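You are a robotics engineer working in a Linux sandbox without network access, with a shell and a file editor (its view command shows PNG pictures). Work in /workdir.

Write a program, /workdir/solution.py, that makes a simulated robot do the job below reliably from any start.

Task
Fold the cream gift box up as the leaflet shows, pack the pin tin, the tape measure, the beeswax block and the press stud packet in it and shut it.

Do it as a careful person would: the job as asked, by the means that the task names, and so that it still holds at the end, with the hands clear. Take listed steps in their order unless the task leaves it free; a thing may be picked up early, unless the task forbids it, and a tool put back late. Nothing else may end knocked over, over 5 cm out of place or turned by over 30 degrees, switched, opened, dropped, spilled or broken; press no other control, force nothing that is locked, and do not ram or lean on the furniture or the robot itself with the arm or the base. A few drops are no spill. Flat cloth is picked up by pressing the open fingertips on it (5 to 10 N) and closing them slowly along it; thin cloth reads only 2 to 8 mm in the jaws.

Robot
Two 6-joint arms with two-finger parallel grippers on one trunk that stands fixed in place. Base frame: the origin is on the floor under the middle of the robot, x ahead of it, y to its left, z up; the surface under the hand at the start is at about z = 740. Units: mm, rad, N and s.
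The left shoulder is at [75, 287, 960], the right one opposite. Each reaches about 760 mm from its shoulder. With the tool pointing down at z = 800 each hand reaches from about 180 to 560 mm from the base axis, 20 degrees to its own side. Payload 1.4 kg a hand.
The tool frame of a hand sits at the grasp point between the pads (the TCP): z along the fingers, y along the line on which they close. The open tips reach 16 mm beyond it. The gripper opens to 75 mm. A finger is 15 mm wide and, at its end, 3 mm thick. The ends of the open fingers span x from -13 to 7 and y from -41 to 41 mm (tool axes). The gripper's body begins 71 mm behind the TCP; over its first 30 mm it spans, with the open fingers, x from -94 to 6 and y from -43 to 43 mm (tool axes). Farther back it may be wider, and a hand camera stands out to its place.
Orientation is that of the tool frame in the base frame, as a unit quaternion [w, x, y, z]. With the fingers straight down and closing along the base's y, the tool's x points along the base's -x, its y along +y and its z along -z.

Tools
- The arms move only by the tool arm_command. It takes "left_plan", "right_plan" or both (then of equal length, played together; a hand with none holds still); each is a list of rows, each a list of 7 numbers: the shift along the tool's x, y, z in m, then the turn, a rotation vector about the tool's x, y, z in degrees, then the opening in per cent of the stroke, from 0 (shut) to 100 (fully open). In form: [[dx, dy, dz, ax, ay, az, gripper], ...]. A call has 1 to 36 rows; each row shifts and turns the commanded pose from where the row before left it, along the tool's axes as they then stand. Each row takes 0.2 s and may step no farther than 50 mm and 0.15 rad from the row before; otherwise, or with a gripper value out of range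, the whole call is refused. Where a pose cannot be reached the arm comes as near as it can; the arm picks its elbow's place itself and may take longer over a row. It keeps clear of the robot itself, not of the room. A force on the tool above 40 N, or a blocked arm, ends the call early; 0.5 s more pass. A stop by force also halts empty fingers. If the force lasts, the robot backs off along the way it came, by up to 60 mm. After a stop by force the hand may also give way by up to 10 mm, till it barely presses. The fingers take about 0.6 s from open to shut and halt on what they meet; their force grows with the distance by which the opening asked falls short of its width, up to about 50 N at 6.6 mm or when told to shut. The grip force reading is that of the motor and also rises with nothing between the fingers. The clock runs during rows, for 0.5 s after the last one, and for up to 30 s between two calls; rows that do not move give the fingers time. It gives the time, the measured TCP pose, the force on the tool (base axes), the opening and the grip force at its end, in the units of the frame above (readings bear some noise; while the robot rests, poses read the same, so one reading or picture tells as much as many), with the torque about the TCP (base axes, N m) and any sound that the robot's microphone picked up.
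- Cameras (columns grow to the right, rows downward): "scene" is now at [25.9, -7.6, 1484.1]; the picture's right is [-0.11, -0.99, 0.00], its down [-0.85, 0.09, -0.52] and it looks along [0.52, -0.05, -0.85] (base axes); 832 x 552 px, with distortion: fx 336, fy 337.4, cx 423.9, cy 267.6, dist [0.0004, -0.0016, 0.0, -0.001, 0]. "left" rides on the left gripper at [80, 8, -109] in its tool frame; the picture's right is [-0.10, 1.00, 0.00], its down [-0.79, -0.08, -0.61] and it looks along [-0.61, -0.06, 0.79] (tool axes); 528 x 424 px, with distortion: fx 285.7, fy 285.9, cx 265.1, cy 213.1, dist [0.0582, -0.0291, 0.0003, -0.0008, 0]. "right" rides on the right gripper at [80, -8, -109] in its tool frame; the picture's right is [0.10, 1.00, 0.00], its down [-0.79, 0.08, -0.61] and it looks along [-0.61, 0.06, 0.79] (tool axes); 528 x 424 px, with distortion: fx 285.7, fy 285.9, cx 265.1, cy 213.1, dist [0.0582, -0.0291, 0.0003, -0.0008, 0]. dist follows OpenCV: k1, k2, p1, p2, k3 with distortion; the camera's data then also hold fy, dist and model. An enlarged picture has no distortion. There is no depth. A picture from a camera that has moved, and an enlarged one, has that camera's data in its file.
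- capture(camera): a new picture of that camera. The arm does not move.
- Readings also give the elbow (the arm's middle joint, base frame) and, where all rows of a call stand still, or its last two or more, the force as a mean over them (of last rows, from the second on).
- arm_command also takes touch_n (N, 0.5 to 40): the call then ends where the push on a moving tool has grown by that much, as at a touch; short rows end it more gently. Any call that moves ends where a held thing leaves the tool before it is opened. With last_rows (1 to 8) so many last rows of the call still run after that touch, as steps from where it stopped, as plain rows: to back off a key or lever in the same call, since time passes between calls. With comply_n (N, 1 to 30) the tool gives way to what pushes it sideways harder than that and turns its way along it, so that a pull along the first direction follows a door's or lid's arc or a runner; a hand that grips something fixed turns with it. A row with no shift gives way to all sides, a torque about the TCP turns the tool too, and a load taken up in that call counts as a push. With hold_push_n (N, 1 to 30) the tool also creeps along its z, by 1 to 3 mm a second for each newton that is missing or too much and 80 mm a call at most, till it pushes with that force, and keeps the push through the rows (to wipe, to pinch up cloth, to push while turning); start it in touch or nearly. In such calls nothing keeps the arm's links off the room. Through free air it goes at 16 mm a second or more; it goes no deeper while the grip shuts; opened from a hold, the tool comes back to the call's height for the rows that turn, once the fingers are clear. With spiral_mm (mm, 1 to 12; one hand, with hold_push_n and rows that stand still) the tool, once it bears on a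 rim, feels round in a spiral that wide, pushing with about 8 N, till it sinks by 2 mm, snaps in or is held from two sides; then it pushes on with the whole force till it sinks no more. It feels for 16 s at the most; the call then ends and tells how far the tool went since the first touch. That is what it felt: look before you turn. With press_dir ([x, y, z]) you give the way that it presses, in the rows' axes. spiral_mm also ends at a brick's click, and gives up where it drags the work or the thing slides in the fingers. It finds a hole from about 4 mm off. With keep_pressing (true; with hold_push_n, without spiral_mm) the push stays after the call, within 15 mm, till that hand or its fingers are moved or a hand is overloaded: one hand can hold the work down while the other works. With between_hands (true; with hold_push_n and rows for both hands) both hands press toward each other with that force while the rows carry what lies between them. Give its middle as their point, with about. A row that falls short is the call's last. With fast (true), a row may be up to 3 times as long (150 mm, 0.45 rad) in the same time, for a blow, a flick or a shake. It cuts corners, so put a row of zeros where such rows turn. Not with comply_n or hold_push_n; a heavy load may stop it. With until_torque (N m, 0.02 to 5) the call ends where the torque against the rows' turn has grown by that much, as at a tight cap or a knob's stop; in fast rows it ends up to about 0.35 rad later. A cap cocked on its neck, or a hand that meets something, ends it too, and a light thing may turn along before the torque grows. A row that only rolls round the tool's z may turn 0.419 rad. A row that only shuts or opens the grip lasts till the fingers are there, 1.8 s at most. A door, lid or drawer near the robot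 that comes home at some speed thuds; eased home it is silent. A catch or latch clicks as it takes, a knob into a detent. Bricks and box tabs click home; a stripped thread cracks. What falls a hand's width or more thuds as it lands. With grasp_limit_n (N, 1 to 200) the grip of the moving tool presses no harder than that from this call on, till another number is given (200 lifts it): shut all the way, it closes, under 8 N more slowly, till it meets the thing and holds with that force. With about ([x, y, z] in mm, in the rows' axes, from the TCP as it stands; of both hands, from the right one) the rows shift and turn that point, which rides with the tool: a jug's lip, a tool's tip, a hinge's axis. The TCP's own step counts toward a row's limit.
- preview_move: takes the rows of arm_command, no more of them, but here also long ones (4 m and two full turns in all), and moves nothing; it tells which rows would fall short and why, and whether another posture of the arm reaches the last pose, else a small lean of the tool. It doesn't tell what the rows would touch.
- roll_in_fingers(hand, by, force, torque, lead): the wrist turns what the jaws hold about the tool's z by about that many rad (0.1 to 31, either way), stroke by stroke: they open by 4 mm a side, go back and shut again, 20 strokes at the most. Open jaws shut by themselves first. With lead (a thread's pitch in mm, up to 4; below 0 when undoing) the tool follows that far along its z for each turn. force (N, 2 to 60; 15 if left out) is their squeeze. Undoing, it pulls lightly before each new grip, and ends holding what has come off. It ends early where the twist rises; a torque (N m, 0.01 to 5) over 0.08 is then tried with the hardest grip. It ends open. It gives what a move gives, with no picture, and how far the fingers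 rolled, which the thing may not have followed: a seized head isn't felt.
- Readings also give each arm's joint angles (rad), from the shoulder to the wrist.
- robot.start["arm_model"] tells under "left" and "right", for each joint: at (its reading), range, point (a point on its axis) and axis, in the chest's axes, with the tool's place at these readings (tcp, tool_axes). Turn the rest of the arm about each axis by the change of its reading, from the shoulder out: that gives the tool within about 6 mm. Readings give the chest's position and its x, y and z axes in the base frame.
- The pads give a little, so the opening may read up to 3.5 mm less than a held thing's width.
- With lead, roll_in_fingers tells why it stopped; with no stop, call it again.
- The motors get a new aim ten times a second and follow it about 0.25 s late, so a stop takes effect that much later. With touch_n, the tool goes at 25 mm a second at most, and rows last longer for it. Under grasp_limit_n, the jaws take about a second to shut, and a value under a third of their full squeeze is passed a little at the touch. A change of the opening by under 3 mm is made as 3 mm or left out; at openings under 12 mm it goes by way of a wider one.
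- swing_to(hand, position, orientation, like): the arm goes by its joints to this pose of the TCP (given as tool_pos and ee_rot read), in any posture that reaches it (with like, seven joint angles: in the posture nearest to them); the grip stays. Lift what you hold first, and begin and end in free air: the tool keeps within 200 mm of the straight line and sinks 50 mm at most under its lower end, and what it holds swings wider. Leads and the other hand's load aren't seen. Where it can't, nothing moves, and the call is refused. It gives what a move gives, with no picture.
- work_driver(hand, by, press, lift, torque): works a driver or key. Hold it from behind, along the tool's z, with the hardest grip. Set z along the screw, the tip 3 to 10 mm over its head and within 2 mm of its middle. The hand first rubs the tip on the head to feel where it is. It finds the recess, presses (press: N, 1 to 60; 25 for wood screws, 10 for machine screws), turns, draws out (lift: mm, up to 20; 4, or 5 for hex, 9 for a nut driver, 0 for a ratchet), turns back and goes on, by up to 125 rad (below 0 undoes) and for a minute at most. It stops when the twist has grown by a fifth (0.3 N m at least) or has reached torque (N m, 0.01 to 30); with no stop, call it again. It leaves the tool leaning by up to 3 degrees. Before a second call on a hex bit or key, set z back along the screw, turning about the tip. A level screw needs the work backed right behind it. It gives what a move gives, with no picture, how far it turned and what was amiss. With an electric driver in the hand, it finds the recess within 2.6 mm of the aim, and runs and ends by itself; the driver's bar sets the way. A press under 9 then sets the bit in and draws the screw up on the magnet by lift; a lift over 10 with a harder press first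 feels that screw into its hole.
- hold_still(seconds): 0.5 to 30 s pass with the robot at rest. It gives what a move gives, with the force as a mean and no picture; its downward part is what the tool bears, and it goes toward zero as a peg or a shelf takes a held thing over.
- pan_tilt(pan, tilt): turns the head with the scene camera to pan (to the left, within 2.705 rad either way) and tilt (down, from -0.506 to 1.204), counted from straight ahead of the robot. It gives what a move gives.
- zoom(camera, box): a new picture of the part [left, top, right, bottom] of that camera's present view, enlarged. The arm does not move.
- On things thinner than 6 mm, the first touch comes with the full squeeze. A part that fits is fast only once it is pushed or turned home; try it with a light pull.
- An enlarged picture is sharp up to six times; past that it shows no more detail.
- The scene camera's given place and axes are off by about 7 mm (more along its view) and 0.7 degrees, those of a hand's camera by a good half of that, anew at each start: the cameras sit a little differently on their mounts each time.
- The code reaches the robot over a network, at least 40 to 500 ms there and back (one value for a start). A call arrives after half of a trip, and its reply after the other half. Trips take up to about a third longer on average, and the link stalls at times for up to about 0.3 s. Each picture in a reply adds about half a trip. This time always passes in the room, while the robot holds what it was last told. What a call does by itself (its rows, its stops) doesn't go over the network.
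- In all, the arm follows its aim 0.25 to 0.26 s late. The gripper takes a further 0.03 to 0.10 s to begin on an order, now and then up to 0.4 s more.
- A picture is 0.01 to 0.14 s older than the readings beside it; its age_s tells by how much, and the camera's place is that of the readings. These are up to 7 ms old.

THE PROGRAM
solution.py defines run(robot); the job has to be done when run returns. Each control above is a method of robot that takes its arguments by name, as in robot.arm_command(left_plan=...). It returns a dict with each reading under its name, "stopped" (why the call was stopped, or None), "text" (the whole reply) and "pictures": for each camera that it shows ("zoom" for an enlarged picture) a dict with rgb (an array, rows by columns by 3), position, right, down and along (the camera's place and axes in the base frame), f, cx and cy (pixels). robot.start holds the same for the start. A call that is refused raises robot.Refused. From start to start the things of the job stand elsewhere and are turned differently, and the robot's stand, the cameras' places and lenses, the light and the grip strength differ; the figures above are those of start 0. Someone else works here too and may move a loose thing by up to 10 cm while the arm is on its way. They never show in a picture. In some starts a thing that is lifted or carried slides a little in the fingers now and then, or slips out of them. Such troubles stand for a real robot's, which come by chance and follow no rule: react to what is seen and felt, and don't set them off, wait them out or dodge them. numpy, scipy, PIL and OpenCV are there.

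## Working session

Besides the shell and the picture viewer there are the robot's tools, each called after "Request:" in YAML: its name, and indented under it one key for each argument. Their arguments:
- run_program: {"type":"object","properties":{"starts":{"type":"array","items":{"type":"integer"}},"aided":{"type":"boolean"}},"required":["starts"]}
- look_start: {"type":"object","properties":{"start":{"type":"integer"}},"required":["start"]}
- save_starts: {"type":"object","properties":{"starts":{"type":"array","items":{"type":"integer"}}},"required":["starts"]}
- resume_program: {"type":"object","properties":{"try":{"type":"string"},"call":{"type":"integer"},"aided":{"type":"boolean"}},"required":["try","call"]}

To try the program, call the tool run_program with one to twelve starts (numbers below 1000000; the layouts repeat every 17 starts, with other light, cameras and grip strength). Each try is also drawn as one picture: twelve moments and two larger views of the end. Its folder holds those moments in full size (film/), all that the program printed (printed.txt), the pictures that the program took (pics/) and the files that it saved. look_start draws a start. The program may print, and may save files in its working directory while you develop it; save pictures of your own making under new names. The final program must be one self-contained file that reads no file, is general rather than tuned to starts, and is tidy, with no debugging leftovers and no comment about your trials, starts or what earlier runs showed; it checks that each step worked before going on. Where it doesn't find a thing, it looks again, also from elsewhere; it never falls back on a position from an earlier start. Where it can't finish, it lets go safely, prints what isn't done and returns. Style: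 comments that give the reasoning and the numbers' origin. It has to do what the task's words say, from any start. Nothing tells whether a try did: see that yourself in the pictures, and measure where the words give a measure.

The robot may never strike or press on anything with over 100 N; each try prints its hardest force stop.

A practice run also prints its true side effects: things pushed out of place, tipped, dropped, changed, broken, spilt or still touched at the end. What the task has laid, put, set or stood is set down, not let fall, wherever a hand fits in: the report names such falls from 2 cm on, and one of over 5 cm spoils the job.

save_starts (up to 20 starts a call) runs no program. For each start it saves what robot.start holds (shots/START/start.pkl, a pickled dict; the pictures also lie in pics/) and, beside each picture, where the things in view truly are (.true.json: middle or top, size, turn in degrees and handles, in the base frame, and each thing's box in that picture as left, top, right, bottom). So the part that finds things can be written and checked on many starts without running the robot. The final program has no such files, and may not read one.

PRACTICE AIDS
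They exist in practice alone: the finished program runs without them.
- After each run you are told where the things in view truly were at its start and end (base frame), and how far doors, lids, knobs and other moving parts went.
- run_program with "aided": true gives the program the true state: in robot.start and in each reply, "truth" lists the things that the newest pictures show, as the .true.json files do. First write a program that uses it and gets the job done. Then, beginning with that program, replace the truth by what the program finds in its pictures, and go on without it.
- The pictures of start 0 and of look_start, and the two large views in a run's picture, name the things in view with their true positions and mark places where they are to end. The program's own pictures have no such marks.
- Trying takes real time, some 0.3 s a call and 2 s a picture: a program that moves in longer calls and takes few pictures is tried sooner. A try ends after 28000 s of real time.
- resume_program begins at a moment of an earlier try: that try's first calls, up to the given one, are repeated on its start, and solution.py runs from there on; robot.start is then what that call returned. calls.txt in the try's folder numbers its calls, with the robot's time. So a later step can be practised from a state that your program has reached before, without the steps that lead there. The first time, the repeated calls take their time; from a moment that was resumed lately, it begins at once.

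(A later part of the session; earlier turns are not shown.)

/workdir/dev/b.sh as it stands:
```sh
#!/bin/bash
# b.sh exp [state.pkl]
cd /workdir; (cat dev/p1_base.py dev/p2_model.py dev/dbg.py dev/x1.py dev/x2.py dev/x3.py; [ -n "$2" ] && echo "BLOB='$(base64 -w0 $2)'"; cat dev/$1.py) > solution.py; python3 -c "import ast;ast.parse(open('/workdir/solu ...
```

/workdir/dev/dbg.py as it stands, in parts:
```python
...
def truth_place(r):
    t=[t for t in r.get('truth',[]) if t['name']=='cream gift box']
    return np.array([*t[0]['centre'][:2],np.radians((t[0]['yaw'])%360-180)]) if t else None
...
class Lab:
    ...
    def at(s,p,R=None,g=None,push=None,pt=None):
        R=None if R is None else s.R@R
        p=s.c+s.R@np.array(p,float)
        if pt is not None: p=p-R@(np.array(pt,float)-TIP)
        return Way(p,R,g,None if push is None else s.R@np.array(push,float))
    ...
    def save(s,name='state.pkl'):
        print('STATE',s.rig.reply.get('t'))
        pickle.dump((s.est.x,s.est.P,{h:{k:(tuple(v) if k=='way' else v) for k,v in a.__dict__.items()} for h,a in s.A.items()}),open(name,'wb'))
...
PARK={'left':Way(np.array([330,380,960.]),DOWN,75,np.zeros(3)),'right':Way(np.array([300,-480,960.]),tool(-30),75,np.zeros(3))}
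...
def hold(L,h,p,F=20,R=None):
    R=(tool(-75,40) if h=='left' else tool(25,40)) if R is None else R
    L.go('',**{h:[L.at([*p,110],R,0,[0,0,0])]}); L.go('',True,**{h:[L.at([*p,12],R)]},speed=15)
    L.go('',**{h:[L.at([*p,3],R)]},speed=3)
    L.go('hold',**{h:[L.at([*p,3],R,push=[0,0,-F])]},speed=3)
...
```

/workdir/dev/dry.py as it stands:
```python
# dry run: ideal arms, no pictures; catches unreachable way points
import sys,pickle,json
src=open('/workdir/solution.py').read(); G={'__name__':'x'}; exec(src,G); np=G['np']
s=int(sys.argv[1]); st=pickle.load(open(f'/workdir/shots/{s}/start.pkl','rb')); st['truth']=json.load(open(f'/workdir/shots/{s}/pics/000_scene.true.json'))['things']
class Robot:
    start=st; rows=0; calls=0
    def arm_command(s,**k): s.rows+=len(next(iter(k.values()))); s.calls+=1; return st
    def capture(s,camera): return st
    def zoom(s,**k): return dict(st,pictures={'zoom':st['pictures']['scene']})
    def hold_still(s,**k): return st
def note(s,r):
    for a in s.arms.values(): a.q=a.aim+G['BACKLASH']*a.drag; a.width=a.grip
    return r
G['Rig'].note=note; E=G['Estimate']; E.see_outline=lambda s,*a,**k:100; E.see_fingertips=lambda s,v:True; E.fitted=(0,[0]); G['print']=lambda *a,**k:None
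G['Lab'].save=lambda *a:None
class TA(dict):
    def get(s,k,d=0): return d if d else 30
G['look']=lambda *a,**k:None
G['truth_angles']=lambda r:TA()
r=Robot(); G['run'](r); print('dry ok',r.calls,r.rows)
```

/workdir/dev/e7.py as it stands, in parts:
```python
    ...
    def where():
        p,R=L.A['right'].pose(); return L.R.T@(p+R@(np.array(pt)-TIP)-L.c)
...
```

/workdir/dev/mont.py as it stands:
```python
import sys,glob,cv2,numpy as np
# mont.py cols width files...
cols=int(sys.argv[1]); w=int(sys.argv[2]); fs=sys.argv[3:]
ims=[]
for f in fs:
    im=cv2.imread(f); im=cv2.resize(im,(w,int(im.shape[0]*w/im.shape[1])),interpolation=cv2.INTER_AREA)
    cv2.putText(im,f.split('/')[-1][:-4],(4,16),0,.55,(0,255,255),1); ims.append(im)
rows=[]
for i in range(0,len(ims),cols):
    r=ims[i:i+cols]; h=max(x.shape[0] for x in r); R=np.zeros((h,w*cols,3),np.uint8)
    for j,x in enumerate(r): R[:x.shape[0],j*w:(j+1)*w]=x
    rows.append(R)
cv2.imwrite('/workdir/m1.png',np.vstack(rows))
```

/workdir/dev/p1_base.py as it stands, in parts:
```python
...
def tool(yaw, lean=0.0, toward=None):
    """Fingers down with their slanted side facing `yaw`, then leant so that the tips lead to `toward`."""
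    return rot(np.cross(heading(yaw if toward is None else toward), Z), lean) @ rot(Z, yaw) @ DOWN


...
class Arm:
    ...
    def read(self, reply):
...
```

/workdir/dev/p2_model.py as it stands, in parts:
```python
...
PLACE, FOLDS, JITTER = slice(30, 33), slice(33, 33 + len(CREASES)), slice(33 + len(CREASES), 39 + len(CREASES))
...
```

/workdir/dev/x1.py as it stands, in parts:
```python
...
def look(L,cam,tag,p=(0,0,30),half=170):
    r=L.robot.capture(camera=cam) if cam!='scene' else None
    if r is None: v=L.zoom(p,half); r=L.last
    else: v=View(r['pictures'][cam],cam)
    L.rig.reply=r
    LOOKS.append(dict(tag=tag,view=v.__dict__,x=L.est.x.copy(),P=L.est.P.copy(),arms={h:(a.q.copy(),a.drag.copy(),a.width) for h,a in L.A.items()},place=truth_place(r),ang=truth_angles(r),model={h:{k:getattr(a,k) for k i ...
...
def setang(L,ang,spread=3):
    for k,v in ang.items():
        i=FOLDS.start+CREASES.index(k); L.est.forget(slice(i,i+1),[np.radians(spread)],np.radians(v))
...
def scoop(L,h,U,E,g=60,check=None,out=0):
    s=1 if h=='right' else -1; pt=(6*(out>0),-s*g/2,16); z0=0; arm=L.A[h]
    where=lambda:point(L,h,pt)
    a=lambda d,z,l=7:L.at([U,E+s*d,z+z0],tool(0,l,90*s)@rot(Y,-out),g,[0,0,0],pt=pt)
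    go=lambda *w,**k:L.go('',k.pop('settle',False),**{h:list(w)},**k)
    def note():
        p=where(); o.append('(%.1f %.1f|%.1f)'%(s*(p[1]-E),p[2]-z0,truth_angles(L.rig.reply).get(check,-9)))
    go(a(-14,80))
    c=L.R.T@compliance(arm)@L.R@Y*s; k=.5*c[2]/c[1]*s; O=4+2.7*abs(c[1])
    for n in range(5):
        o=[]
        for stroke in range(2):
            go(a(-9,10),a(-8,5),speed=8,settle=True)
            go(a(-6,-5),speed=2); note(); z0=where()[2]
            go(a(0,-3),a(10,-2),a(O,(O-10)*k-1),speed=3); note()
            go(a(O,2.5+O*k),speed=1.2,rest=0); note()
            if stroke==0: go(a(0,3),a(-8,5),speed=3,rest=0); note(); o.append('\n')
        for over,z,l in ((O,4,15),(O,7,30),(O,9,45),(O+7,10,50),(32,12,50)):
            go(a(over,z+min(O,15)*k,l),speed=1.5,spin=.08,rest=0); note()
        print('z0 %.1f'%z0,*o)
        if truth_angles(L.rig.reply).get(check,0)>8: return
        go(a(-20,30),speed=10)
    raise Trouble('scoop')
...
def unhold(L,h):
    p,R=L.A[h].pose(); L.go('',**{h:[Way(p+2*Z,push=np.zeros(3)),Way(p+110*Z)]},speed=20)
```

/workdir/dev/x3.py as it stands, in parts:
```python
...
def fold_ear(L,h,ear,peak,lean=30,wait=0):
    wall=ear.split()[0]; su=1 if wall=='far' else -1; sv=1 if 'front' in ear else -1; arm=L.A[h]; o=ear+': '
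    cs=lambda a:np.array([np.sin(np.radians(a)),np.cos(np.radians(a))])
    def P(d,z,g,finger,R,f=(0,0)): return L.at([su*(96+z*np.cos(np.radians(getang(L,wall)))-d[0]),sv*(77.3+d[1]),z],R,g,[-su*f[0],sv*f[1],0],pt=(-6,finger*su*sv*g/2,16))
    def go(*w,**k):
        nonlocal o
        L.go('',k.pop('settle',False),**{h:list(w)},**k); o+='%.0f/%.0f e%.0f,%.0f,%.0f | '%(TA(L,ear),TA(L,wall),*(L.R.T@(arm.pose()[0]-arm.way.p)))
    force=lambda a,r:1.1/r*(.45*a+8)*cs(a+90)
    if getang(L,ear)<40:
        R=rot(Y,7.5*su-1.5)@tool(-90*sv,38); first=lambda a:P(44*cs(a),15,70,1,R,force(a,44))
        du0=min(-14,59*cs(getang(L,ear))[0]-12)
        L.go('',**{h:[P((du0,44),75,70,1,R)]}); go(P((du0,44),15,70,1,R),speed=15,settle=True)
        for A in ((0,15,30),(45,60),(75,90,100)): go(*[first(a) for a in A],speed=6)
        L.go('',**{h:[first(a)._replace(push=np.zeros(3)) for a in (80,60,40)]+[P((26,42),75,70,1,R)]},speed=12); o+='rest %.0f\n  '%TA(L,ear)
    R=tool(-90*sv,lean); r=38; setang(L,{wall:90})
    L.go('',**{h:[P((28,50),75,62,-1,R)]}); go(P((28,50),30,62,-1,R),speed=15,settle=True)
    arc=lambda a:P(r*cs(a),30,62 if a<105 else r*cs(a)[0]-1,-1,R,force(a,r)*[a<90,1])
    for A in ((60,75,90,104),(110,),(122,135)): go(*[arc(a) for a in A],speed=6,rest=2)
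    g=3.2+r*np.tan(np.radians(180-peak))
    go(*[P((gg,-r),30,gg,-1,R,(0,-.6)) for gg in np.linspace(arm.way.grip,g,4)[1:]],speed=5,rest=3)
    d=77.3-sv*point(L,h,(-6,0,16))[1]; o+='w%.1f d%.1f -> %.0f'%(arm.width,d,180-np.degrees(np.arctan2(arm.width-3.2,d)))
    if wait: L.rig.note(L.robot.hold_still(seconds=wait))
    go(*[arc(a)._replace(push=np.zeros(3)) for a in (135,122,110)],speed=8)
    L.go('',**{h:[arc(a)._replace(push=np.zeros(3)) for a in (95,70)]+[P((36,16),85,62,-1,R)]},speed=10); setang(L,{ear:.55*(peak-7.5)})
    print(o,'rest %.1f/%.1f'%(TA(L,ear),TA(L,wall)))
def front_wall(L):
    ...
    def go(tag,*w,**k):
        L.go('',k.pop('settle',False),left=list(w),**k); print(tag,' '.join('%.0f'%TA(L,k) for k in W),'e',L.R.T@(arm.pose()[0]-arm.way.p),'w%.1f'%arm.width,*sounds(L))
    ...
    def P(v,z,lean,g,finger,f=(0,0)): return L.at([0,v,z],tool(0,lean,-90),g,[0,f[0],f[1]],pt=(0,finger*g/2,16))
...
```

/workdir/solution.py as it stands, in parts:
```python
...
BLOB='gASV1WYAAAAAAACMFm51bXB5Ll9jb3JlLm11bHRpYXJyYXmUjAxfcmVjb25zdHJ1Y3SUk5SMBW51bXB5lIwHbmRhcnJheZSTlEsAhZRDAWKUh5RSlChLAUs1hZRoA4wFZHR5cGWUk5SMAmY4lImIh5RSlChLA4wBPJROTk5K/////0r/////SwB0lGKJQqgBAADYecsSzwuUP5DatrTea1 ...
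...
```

Request:
resume_program:
  try: "027_start1"
  call: 64
  aided: true

```text
start 1: the program crashed; ended at 649 s after 209 calls; force stops 0; side effects: kit box is still touched; kit box right side is still touched; kit box right front ear is still touched; picture: runs/039_start1/film.png
truly, at the start (base frame, mm): cream gift box middle [390.0, -72.0, 741.0], turned -171.0 degrees; pin tin middle [363.0, 257.0, 749.0], turned -130.0 degrees; cream gift box inside top [390.0, -73.0, 742.0], turned -171.0 degrees; tape measure middle [277.0, 201.0, 750.0], turned 71.0 degrees; beeswax block middle [636.0, 234.0, 749.0], turned 78.0 degrees; press stud packet middle [453.0, 190.0, 749.0], turned 133.0 degrees; cream gift box right front ear middle [251.0, 14.0, 741.0], turned to -0.0 degrees (shut 90.0, open 0.0); cream gift box right side middle [268.0, -91.0, 741.0], turned to 0.0 degrees (shut 90.0, open 0.0); cream gift box front wall middle [373.0, 34.0, 741.0], turned to -0.0 degrees (shut 90.0, open 0.0); cream gift box inner wall middle [364.0, 93.0, 741.0], turned to -0.0 degrees (shut 90.0, open 0.0); cream gift box wall top middle [368.0, 64.0, 741.0], turned to -0.0 degrees (shut 90.0, open 0.0); cream gift box right back ear middle [285.0, -196.0, 741.0], turned to 0.0 degrees (shut 90.0, open 0.0); cream gift box back wall middle [407.0, -177.0, 741.0], turned to -0.0 degrees (shut 90.0, open 0.0); cream gift box left front ear middle [495.0, 53.0, 741.0], turned to -0.0 degrees (shut 90.0, open 0.0); cream gift box left side middle [512.0, -52.0, 741.0], turned to 0.0 degrees (shut 90.0, open 0.0); cream gift box right lid wing middle [311.0, -301.0, 741.0], turned to 0.0 degrees (shut 90.0, open 0.0)
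truly, at the end (base frame, mm): cream gift box middle [383.0, -119.0, 741.0], turned -171.0 degrees; pin tin middle [363.0, 257.0, 749.0], turned -130.0 degrees; cream gift box inside top [383.0, -120.0, 742.0], turned -171.0 degrees; tape measure middle [277.0, 201.0, 750.0], turned 71.0 degrees; beeswax block middle [636.0, 234.0, 749.0], turned 78.0 degrees; press stud packet middle [453.0, 190.0, 749.0], turned 133.0 degrees; cream gift box right front ear middle [262.0, -82.0, 769.0], turned to -140.0 degrees (shut 90.0, open 0.0); cream gift box right back ear middle [329.0, -205.0, 767.0], turned to 91.3 degrees (shut 90.0, open 0.0); cream gift box back wall middle [399.0, -225.0, 741.0], turned to 0.0 degrees (shut 90.0, open 0.0); cream gift box right side middle [289.0, -133.0, 769.0], turned to 91.5 degrees (shut 90.0, open 0.0); cream gift box left back ear middle [460.0, -185.0, 768.0], turned to 91.2 degrees (shut 90.0, open 0.0); cream gift box front wall middle [367.0, -13.0, 741.0], turned to -0.0 degrees (shut 90.0, open 0.0); cream gift box wall top middle [362.0, 16.0, 741.0], turned to 0.4 degrees (shut 90.0, open 0.0); cream gift box left side middle [478.0, -105.0, 769.0], turned to 90.2 degrees (shut 90.0, open 0.0); cream gift box inner wall middle [358.0, 46.0, 741.0], turned to 0.3 degrees (shut 90.0, open 0.0); cream gift box lid middle [415.0, -327.0, 741.0], turned to -0.0 degrees (shut 90.0, open 0.0)
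truly, parts that move: cream gift box right front ear turns from 90 (shut) to 0 (open) degrees: -0 at the start, -140 to 0.1 on the way, -140 at the end; cream gift box right side turns from 90 (shut) to 0 (open) degrees: 0 at the start, 0 to 157.6 on the way, 91.5 at the end; cream gift box front wall turns from 90 (shut) to 0 (open) degrees: -0 at the start, -5.6 to 1.7 on the way, -0 at the end; cream gift box inner wall turns from 90 (shut) to 0 (open) degrees: -0 at the start, -0 to 0.3 on the way, 0.3 at the end; cream gift box wall top turns from 90 (shut) to 0 (open) degrees: -0 at the start, -0 to 4 on the way, 0.4 at the end; cream gift box right back ear turns from 90 (shut) to 0 (open) degrees: 0 at the start, -59.6 to 164.5 on the way, 91.3 at the end; cream gift box back wall turns from 90 (shut) to 0 (open) degrees: -0 at the start, -6.5 to 1.4 on the way, 0 at the end; cream gift box left front ear turns from 90 (shut) to 0 (open) degrees: -0 at the start, -66.8 to 37.4 on the way, -35 at the end
5}
   zoom [(377.0, -110.0, 741.0, 10.0, 0)]{'near back ear': -32, 'inner': 0.3, 'near': 94, 'far back ear': -35, 'rim': 0.5}
STATE None
hold l:[-3.  65.5 -0.3] e[-3.   5.5 -3.3] F[-2  2 22] w0  [(382.0, -117.0, 741.0, 9.0, 0)]{'rim': 0.4, 'inner': 0.3, 'near front ear': -32, 'near': 94, 'far front ear': -35, 'far': 94, 'near back ear': -32, 'far back ear': -35}
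near back ear: -33/94 e-2,0,-1 | 29/93 e-5,-0,1 | 73/92 e1,1,1 | 128/92 e-1,4,1 | rest 66
  66/89 e-0,1,-0 | 123/90 e1,5,3 | 133/88 e-2,8,2 | 150/91 e-0,6,2 | 164/92 e1,3,2 | w16.4 d40.6 -> 162128/90 e-1,3,2 |  rest 91.4/89.3
far back ear: -35/95 e1,-1,2 | 29/-9 e5,-2,0 | 76/-9 e-5,2,-2 | 122/92 e-0,4,0 | rest 63
  63/-9 e-3,0,-2 | 122/89 e-2,8,-0 | 132/91 e4,7,0 | 150/92 e3,6,2 | 165/94 e1,3,1 | w16.4 d41.0 -> 162132/92 e3,7,2 |  rest 91.3/90.2
   zoom [(382.0, -118.0, 741.0, 9.0, 0)]{'near back ear': 91, 'far back ear': 91, 'near': 89, 'inner': 0.3, 'rim': 0.4}
hold r:[-14.9 -47.2   1. ] e[ 0.1 -2.2 -2. ] F[-1  1 17] w0  [(382.0, -118.0, 741.0, 9.0, 0)]{'near back ear': 91, 'near': 89, 'far back ear': 91, 'far': 90, 'near front ear': -32, 'rim': 0.4}
Traceback (most recent call last):
  File "solution.py", line 569, in run
    try: work(robot)
         ~~~~^^^^^^^
  File "solution.py", line 809, in work
    fold_ear(L,'left','near front ear',162,30); fold_ear(L,'left','far front ear',162,33)
    ~~~~~~~~^^^^^^^^^^^^^^^^^^^^^^^^^^^^^^^^^^
  File "solution.py", line 750, in fold_ear
    go(*[P((gg,-r),30,gg,-1,R,(0,-.6)) for gg in np.linspace(arm.way.grip,g,4)[1:]],speed=5,rest=3)
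    ~~^^^^^^^^^^^^^^^^^^^^^^^^^^^^^^^^^^^^^^^^^^^^^^^^^^^^^^^^^^^^^^^^^^^^^^^^^^^^^^^^^^^^^^^^^^^^^
  File "solution.py", line 737, in go
    L.go('',k.pop('settle',False),**{h:list(w)},**k); o+='%.0f/%.0f e%.0f,%.0f,%.0f | '%(TA(L,ear),TA(L,wall),*(L.R.T@(arm.pose()[0]-arm.way.p)))
    ~~~~^^^^^^^^^^^^^^^^^^^^^^^^^^^^^^^^^^^^^^^^^^^^
  File "solution.py", line 537, in go
    s.rig.move(**kw); hs=[h for h in SIDES if h in kw]
    ~~~~~~~~~~^^^^^^
  File "solution.py", line 206, in move
    raise Trouble(reply["stopped"] or [k for k in reply["text"].split("\n") if "out of reach" in k][0])
<run_path>.Trouble: stopped in row 8 (left hand): the held thing left the tool; the commanded pose is now the measured one
```

```bash
cd /workdir; grep -v "^out\|^ear\|^top\|ga 6" runs/039_start1/printed.txt | head -26 | sed "s/'[a-z]* [a-z]* ear': [-0-9.]*,\?//g; s/'\(rim\|inner\|front\)': [-0-9.]*,\?//g" | cut -c1-260; grep -n zoom runs/039_start1/calls.txt
```

```text
hold l:[27.4 48.4  0.2] e[-2.6  3.4 -2.8] F[-1  1 17] w0  [(379.0, -109.0, 741.0, 9.0, 0)]{}
z0 -1.5 (-7.1 -1.6|0.0) (2.1 0.6|0.7) (2.5 5.0|5.0) (-8.8 5.8|0.9) 
 (-6.2 0.1|0.9) (2.6 0.3|1.4) (2.5 2.9|4.0) (3.0 3.8|4.6) (3.1 4.5|5.3) (7.2 6.2|11.2) (15.2 7.0|17.0) (28.2 10.5|27.5)
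23/18 f1.2|26/20 f1.6|28/23 f2.0|31/26 f2.4|34/29 f2.9|36/31 f3.3|38/33 f3.9|42/37 f4.3|72/67 f3.5|98/95 f3.8|112/108 f4.5|116/112 f5.7|136/132 f4.9|149/145 f5.5|155/152 f6.0|
peak r:[-32.1 -22.   24.4] e[ 5.3 -2.3 -0.3] F[-1  0  6] w44  [(380.0, -110.0, 741.0, 9.0, 0)]{'near': 157,     }
rest r:[-104.4  -19.5   93. ] e[0.2 0.2 0.9] F[ 1 -2 -4] w44  [(380.0, -110.0, 741.0, 9.0, 0)]{ 'near': 94,    }
   zoom [(380.0, -110.0, 741.0, 9.0, 0)]{ 'near': 94, }
hold r:[-30.  -46.6   1. ] e[ 0.  -1.6 -2. ] F[ 0  1 16] w0  [(380.0, -110.0, 741.0, 9.0, 0)]{'near': 94,    }
z0 1.6 (-5.7 0.9|1.2) (22.5 5.5|1.2) (22.8 7.9|1.2) (-8.6 4.0|1.2) 
 (-5.5 0.7|1.2) (22.9 7.4|1.2) (21.5 7.4|1.2) (17.6 4.8|1.2) (17.7 6.5|1.2) (16.9 6.7|1.2) (28.0 14.1|1.2) (31.5 16.7|1.2)
z0 -1.4 (-8.6 -3.0|1.2) (3.5 0.3|1.2) (3.8 4.5|4.7) (-9.5 3.5|1.3) 
 (-6.4 0.0|1.3) (3.7 0.5|1.2) (4.0 0.7|1.3) (5.0 0.7|1.7) (5.4 0.9|2.2) (11.6 3.0|10.9) (22.2 4.5|19.1) (27.3 8.0|24.2)
33/28 f1.1|43/39 f1.6|53/50 f2.0|67/64 f2.2|89/86 f2.0|103/96 f2.6|111/103 f3.3|116/108 f3.9|118/110 f4.5|121/113 f5.1|132/123 f5.3|154/146 f5.0|
peak l:[27.4 27.  18.7] e[-11.9   7.5 -17.6] F[2 0 6] w44  [(377.0, -110.0, 741.0, 10.0, 0)]{'far': 159,  'near': 94,     }
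rest l:[104.7  23.   86.3] e[ 0.7  3.5 -3. ] F[ 2  1 -3] w44  [(377.0, -110.0, 741.0, 10.0, 0)]{'near': 94, 'far': 95,     }
   zoom [(377.0, -110.0, 741.0, 10.0, 0)]{  'near': 94,  }
STATE None
hold l:[-3.  65.5 -0.3] e[-3.   5.5 -3.3] F[-2  2 22] w0  [(382.0, -117.0, 741.0, 9.0, 0)]{   'near': 94,  'far': 94,  }
near back ear: -33/94 e-2,0,-1 | 29/93 e-5,-0,1 | 73/92 e1,1,1 | 128/92 e-1,4,1 | rest 66
  66/89 e-0,1,-0 | 123/90 e1,5,3 | 133/88 e-2,8,2 | 150/91 e-0,6,2 | 164/92 e1,3,2 | w16.4 d40.6 -> 162128/90 e-1,3,2 |  rest 91.4/89.3
far back ear: -35/95 e1,-1,2 | 29/-9 e5,-2,0 | 76/-9 e-5,2,-2 | 122/92 e-0,4,0 | rest 63
  63/-9 e-3,0,-2 | 122/89 e-2,8,-0 | 132/91 e4,7,0 | 150/92 e3,6,2 | 165/94 e1,3,1 | w16.4 d41.0 -> 162132/92 e3,7,2 |  rest 91.3/90.2
   zoom [(382.0, -118.0, 741.0, 9.0, 0)]{  'near': 89,  }
hold r:[-14.9 -47.2   1. ] e[ 0.1 -2.2 -2. ] F[-1  1 17] w0  [(382.0, -118.0, 741.0, 9.0, 0)]{ 'near': 89,  'far': 90,  }
Traceback (most recent call last):
2:2 3.9 s zoom
41:41 103.4 s zoom
54:54 132.0 s zoom
124:124 300.1 s zoom
201:201 482.6 s zoom
249:249 596.3 s zoom
```

```bash
cd /workdir
python3 - <<'EOF'
s=open('dev/x3.py').read()
s=s.replace("L.go('',**{h:[P((du0,44),75,70,1,R)]}); go(P((du0,44),15,70,1,R),speed=15,settle=True)","L.go('',**{h:[P((du0,30),75,70,1,R)]}); go(P((du0,30),15,70,1,R),speed=15,settle=True)")
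s=s.replace("((0,15,30),(45,60),(75,90,100))","((-15,0,15,30),(45,60),(75,90))").replace("44*cs(a),15","42*cs(a),15").replace("(80,60,40)]+[P((26,42)","(70,50,35)]+[P((24,40)")
s+='''def relook(L):
    p=truth_place(L.rig.reply); L.est.x[PLACE]=p+[7.6,-.5,0]
'''
open('dev/x3.py','w').write(s)
s=open('dev/x1.py').read()
s=s.replace("go(a(-6,-5),speed=2); note(); z0=where()[2]","go(a(-6,-7),speed=2); note(); z0=min(z0+1,where()[2])")
open('dev/x1.py','w').write(s)
EOF
cat > dev/e17.py <<'EOF'
def work(robot):
    L=Lab(robot,BLOB); at=L.at
    setang(L,{'near':92,'far':92,'near back ear':-33,'far back ear':-33,'near front ear':-33,'far front ear':-33})
    hold(L,'left',(0,60),14,tool(-20,33,-65)); relook(L)
    fold_ear(L,'right','near back ear',160,30); fold_ear(L,'right','far back ear',160,30)
    L.go('',right=[PARK['right']]); unhold(L,'left'); L.go('',left=[PARK['left']]); relook(L)
    hold(L,'right',(-15,-45),14,tool(10,28,70)); relook(L); look(L,'scene','back ears')
    fold_ear(L,'left','near front ear',158,30); fold_ear(L,'left','far front ear',158,33)
    L.go('',left=[at([0,170,120],tool(0,10,-90),75)]); relook(L); look(L,'left','ears'); look(L,'scene','ears'); L.save('s2.pkl')
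    front_wall(L)
    L.go('',left=[PARK['left']]); unhold(L,'right'); L.go('',right=[PARK['right']]); relook(L); look(L,'scene','front'); L.save()
EOF
sed -i "s/G\['look'\]=lambda/G['relook']=G['look']=lambda/" dev/dry.py
dev/b.sh e17 runs/039_start1/s1.pkl; python3 dev/dry.py 1
```

```text
dry ok 122 850
```

Request:
resume_program:
  try: "039_start1"
  call: 201
  aided: true

```text
start 1: the program crashed; ended at 803 s after 153 calls; force stops 0; side effects: kit box is still touched; kit box front is still touched; kit box inner is still touched; picture: runs/040_start1/film.png
truly, at the start (base frame, mm): cream gift box middle [390.0, -72.0, 741.0], turned -171.0 degrees; pin tin middle [363.0, 257.0, 749.0], turned -130.0 degrees; cream gift box inside top [390.0, -73.0, 742.0], turned -171.0 degrees; tape measure middle [277.0, 201.0, 750.0], turned 71.0 degrees; beeswax block middle [636.0, 234.0, 749.0], turned 78.0 degrees; press stud packet middle [453.0, 190.0, 749.0], turned 133.0 degrees; cream gift box right front ear middle [251.0, 14.0, 741.0], turned to -0.0 degrees (shut 90.0, open 0.0); cream gift box right side middle [268.0, -91.0, 741.0], turned to 0.0 degrees (shut 90.0, open 0.0); cream gift box front wall middle [373.0, 34.0, 741.0], turned to -0.0 degrees (shut 90.0, open 0.0); cream gift box inner wall middle [364.0, 93.0, 741.0], turned to -0.0 degrees (shut 90.0, open 0.0); cream gift box wall top middle [368.0, 64.0, 741.0], turned to -0.0 degrees (shut 90.0, open 0.0); cream gift box right back ear middle [285.0, -196.0, 741.0], turned to 0.0 degrees (shut 90.0, open 0.0); cream gift box back wall middle [407.0, -177.0, 741.0], turned to -0.0 degrees (shut 90.0, open 0.0); cream gift box left front ear middle [495.0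, 53.0, 741.0], turned to -0.0 degrees (shut 90.0, open 0.0); cream gift box left side middle [512.0, -52.0, 741.0], turned to 0.0 degrees (shut 90.0, open 0.0); cream gift box right lid wing middle [311.0, -301.0, 741.0], turned to 0.0 degrees (shut 90.0, open 0.0)
truly, at the end (base frame, mm): cream gift box middle [380.0, -117.0, 741.0], turned -172.0 degrees; pin tin middle [363.0, 257.0, 749.0], turned -130.0 degrees; cream gift box inside top [381.0, -118.0, 742.0], turned -172.0 degrees; tape measure middle [277.0, 201.0, 750.0], turned 71.0 degrees; press stud packet middle [453.0, 190.0, 749.0], turned 133.0 degrees; cream gift box wall top middle [368.0, -37.0, 798.0], turned to 2.2 degrees (shut 90.0, open 0.0); cream gift box front wall middle [369.0, -38.0, 769.0], turned to 88.1 degrees (shut 90.0, open 0.0); cream gift box inner wall middle [369.0, -38.0, 828.0], turned to 2.2 degrees (shut 90.0, open 0.0); cream gift box back wall middle [396.0, -223.0, 741.0], turned to 0.2 degrees (shut 90.0, open 0.0); cream gift box right back ear middle [323.0, -207.0, 771.0], turned to 84.6 degrees (shut 90.0, open 0.0); cream gift box left front ear middle [436.0, -31.0, 769.0], turned to 89.5 degrees (shut 90.0, open 0.0); cream gift box right front ear middle [300.0, -51.0, 771.0], turned to 89.3 degrees (shut 90.0, open 0.0); cream gift box left back ear middle [459.0, -185.0, 769.0], turned to 87.3 degrees (shut 90.0, open 0.0); cream gift box right side middle [283.0, -132.0, 768.0], turned to 83.9 degrees (shut 90.0, open 0.0); cream gift box left side middle [476.0, -103.0, 769.0], turned to 88.8 degrees (shut 90.0, open 0.0); cream gift box lid middle [411.0, -326.0, 741.0], turned to -0.2 degrees (shut 90.0, open 0.0)
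truly, parts that move: cream gift box right front ear turns from 90 (shut) to 0 (open) degrees: -0 at the start, -59.7 to 160.6 on the way, 89.3 at the end; cream gift box right side turns from 90 (shut) to 0 (open) degrees: 0 at the start, 0 to 157.6 on the way, 83.9 at the end; cream gift box front wall turns from 90 (shut) to 0 (open) degrees: -0 at the start, -5.6 to 90.4 on the way, 88.1 at the end; cream gift box inner wall turns from 90 (shut) to 0 (open) degrees: -0 at the start, -0 to 5.9 on the way, 2.2 at the end; cream gift box wall top turns from 90 (shut) to 0 (open) degrees: -0 at the start, -0 to 6.7 on the way, 2.2 at the end; cream gift box right back ear turns from 90 (shut) to 0 (open) degrees: 0 at the start, -59.6 to 154.9 on the way, 84.6 at the end; cream gift box back wall turns from 90 (shut) to 0 (open) degrees: -0 at the start, -6.5 to 1.4 on the way, 0.2 at the end; cream gift box left front ear turns from 90 (shut) to 0 (open) degrees: -0 at the start, -66.8 to 156.5 on the way, 89.5 at the end
-0.7  0.8 -4.3] w60.1
roll 91 N2.5 86 1 1 89 89 84 89 e [-0.4  1.4 -2.2] w45.2
roll 106 N2.5 89 1 1 90 90 84 89 e [ 0.3 -0.5 -1.2] w42.1
roll 120 N2.6 90 1 1 90 90 84 89 e [ 1.  -1.6 -0.6] w39.4
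roll 132 N2.9 90 3 3 90 90 84 89 e [ 1.  -2.2  1.1] w33.5
roll 140 N3.3 90 4 4 90 90 84 89 e [ 0.8 -2.2  3.1] w28.9
roll 145 N3.8 90 4 4 90 90 84 89 e [ 0.5 -2.3  4.3] w25.7
roll 149 N4.2 90 4 4 90 90 84 89 e [ 1.  -1.8  4.7] w23.0
roll 153 N4.6 90 4 4 90 90 84 89 e [ 1.  -1.5  5. ] w20.3
roll 157 N5.0 90 4 4 90 90 84 89 e [ 1.1 -2.6  5.5] w20.3
roll 157 N5.4 90 4 4 90 90 84 89 e [ 1.1 -2.8  5.5] w20.3
roll 157 N5.8 90 4 4 90 90 84 89 e [ 1.3 -2.8  5.4] w20.3
roll 157 N6.2 90 4 4 90 90 84 89 e [ 1.6 -2.7  5.5] w20.3
roll 157 N6.7 90 4 4 90 90 84 89 e [ 1.7 -2.6  5.5] w20.3
roll 157 N7.1 90 4 4 90 90 84 89 e [ 1.4 -2.9  5.4] w20.3
roll 157 N7.5 90 4 4 90 90 84 89 e [ 1.7 -2.7  5.4] w20.3
roll 157 N8.0 90 4 4 90 90 84 89 e [ 1.7 -2.7  5.4] w20.3
roll 157 N8.4 90 4 4 90 90 84 89 e [ 1.7 -2.6  5.3] w20.3
roll 158 N8.8 90 4 4 90 90 84 89 e [ 1.6 -2.8  5.4] w20.3
roll 158 N9.2 90 4 4 90 90 84 89 e [ 1.7 -2.6  5.4] w20.3
roll 158 N9.7 90 4 4 90 90 84 89 e [ 1.7 -2.6  5.4] w20.3
roll 158 N10.1 90 4 4 90 90 84 89 e [ 1.7 -2.7  5.4] w20.3
roll 158 N10.5 90 4 4 90 90 84 89 e [ 1.6 -2.6  5.1] w20.3
Traceback (most recent call last):
  File "solution.py", line 569, in run
    try: work(robot)
         ~~~~^^^^^^^
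  File "solution.py", line 801, in work
    front_wall(L)
    ~~~~~~~~~~^^^
  File "solution.py", line 785, in front_wall
    go('pinch',P(74,25,0,6,-1,(-1,-1)),speed=5,rest=3)
    ~~^^^^^^^^^^^^^^^^^^^^^^^^^^^^^^^^^^^^^^^^^^^^^^^^
  File "solution.py", line 759, in go
    L.go('',k.pop('settle',False),left=list(w),**k); print(tag,' '.join('%.0f'%TA(L,k) for k in W),'e',L.R.T@(arm.pose()[0]-arm.way.p),'w%.1f'%arm.width,*sounds(L))
    ~~~~^^^^^^^^^^^^^^^^^^^^^^^^^^^^^^^^^^^^^^^^^^^
  File "solution.py", line 537, in go
    s.rig.move(**kw); hs=[h for h in SIDES if h in kw]
    ~~~~~~~~~~^^^^^^
  File "solution.py", line 206, in move
    raise Trouble(reply["stopped"] or [k for k in reply["text"].split("\n") if "out of reach" in k][0])
<run_path>.Trouble: stopped in row 3 (left hand): the held thing left the tool; the commanded pose is now the measured one
```

```bash
cd /workdir; grep -n "ear:\|^  [0-9]\|^up\|^back\|^ready\|^lean\|^z0\|^ (" runs/040_start1/printed.txt | cut -c1-200; grep "^roll" runs/040_start1/printed.txt | head -5; grep -n "zoom\|capture" runs/040_start1/calls.txt | tail -3; python3 dev/mont.py 3 600 $(ls runs/040_start1/pics/*.png | tail -3)
```

```text
2:near back ear: -33/94 e-1,-0,-1 | 27/93 e-3,-2,2 | 61/92 e1,-1,2 | 94/92 e1,1,2 | rest 48
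3:  48/92 e-0,-0,-0 | 112/92 e2,5,1 | 125/92 e-3,8,2 | 136/92 e-1,-2,2 | 155/93 e-0,-10,2 | w15.6 d28.0 -> 156116/90 e-2,0,0 |  rest 84.8/88.8
4:far back ear: -35/95 e0,-0,-0 | 32/-9 e-4,-1,-4 | 63/-9 e-5,1,-4 | 96/91 e-4,4,-2 | rest 48
5:  48/90 e-1,-1,-2 | 114/90 e-3,7,-4 | 122/91 e2,6,-2 | 144/89 e3,6,2 | 161/91 e2,1,1 | w16.0 d39.5 -> 162117/92 e1,0,-3 |  rest 87.5/87.7
8:near front ear: -33/89 e-1,1,0 | 36/89 e1,-1,-0 | 68/90 e2,-2,1 | 103/90 e1,-5,3 | rest 52
9:  52/90 e-2,3,-2 | 115/89 e1,-6,3 | 126/92 e-3,-7,4 | 145/92 e-2,-4,3 | 161/91 e-2,-2,2 | w17.6 d39.5 -> 160129/91 e-1,-9,2 |  rest 88.9/83.9
10:far front ear: -35/88 e-1,2,-2 | 35/88 e-6,3,-6 | 62/89 e-7,3,-5 | 100/89 e1,-4,2 | rest 50
11:  50/89 e-1,1,-2 | 111/86 e0,-6,6 | 118/91 e0,-4,-2 | 143/89 e2,-5,5 | 156/88 e1,-0,4 | w19.1 d38.0 -> 157110/90 e0,5,-6 |  rest 86.7/89.8
14:z0 -1.6 (-8.7 -1.6|-0.0) (0.1 0.5|-0.0) (0.5 3.1|1.4) (-11.0 0.6|0.1) 
15: (-5.8 -0.1|0.1) (0.6 0.4|0.0) (0.4 2.6|1.2) (0.9 0.6|0.2) (1.5 0.5|0.6) (9.9 4.5|5.3) (19.1 6.1|7.5) (28.3 9.7|10.1)
16:up 45 7 6 89 87 84 90 e [ 0.5 -0.6  0.3] w60.1
17:up 66 6 6 89 88 84 89 e [ 0.3 -1.4  1.4] w60.1
18:up 82 6 6 89 89 84 89 e [ 0.2 -2.5  2.9] w60.1
19:back 39 1 1 89 87 84 89 e [ 1.5  1.9 -1.5] w60.1
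20:ready 39 1 1 89 -9 84 89 e [ 1.4 -0.7  0. ] w51.9
21:lean 66 1 1 89 88 84 89 e [ 0.1 -2.1  0.9] w51.9
roll 38 N2.3 67 1 1 89 88 84 89 e [ 1.8 -2.8  1.8] w60.1
roll 48 N3.2 67 1 1 89 88 84 89 e [ 1.6 -1.  -0.7] w60.1
roll 58 N3.7 63 1 1 89 88 84 89 e [-1.1  2.6 -6.8] w60.1
roll 74 N3.0 66 1 1 89 88 84 89 e [-0.7  0.8 -4.3] w60.1
roll 91 N2.5 86 1 1 89 89 84 89 e [-0.4  1.4 -2.2] w45.2
254:254 605.4 s zoom
296:296 698.6 s capture
297:297 699.3 s zoom
```

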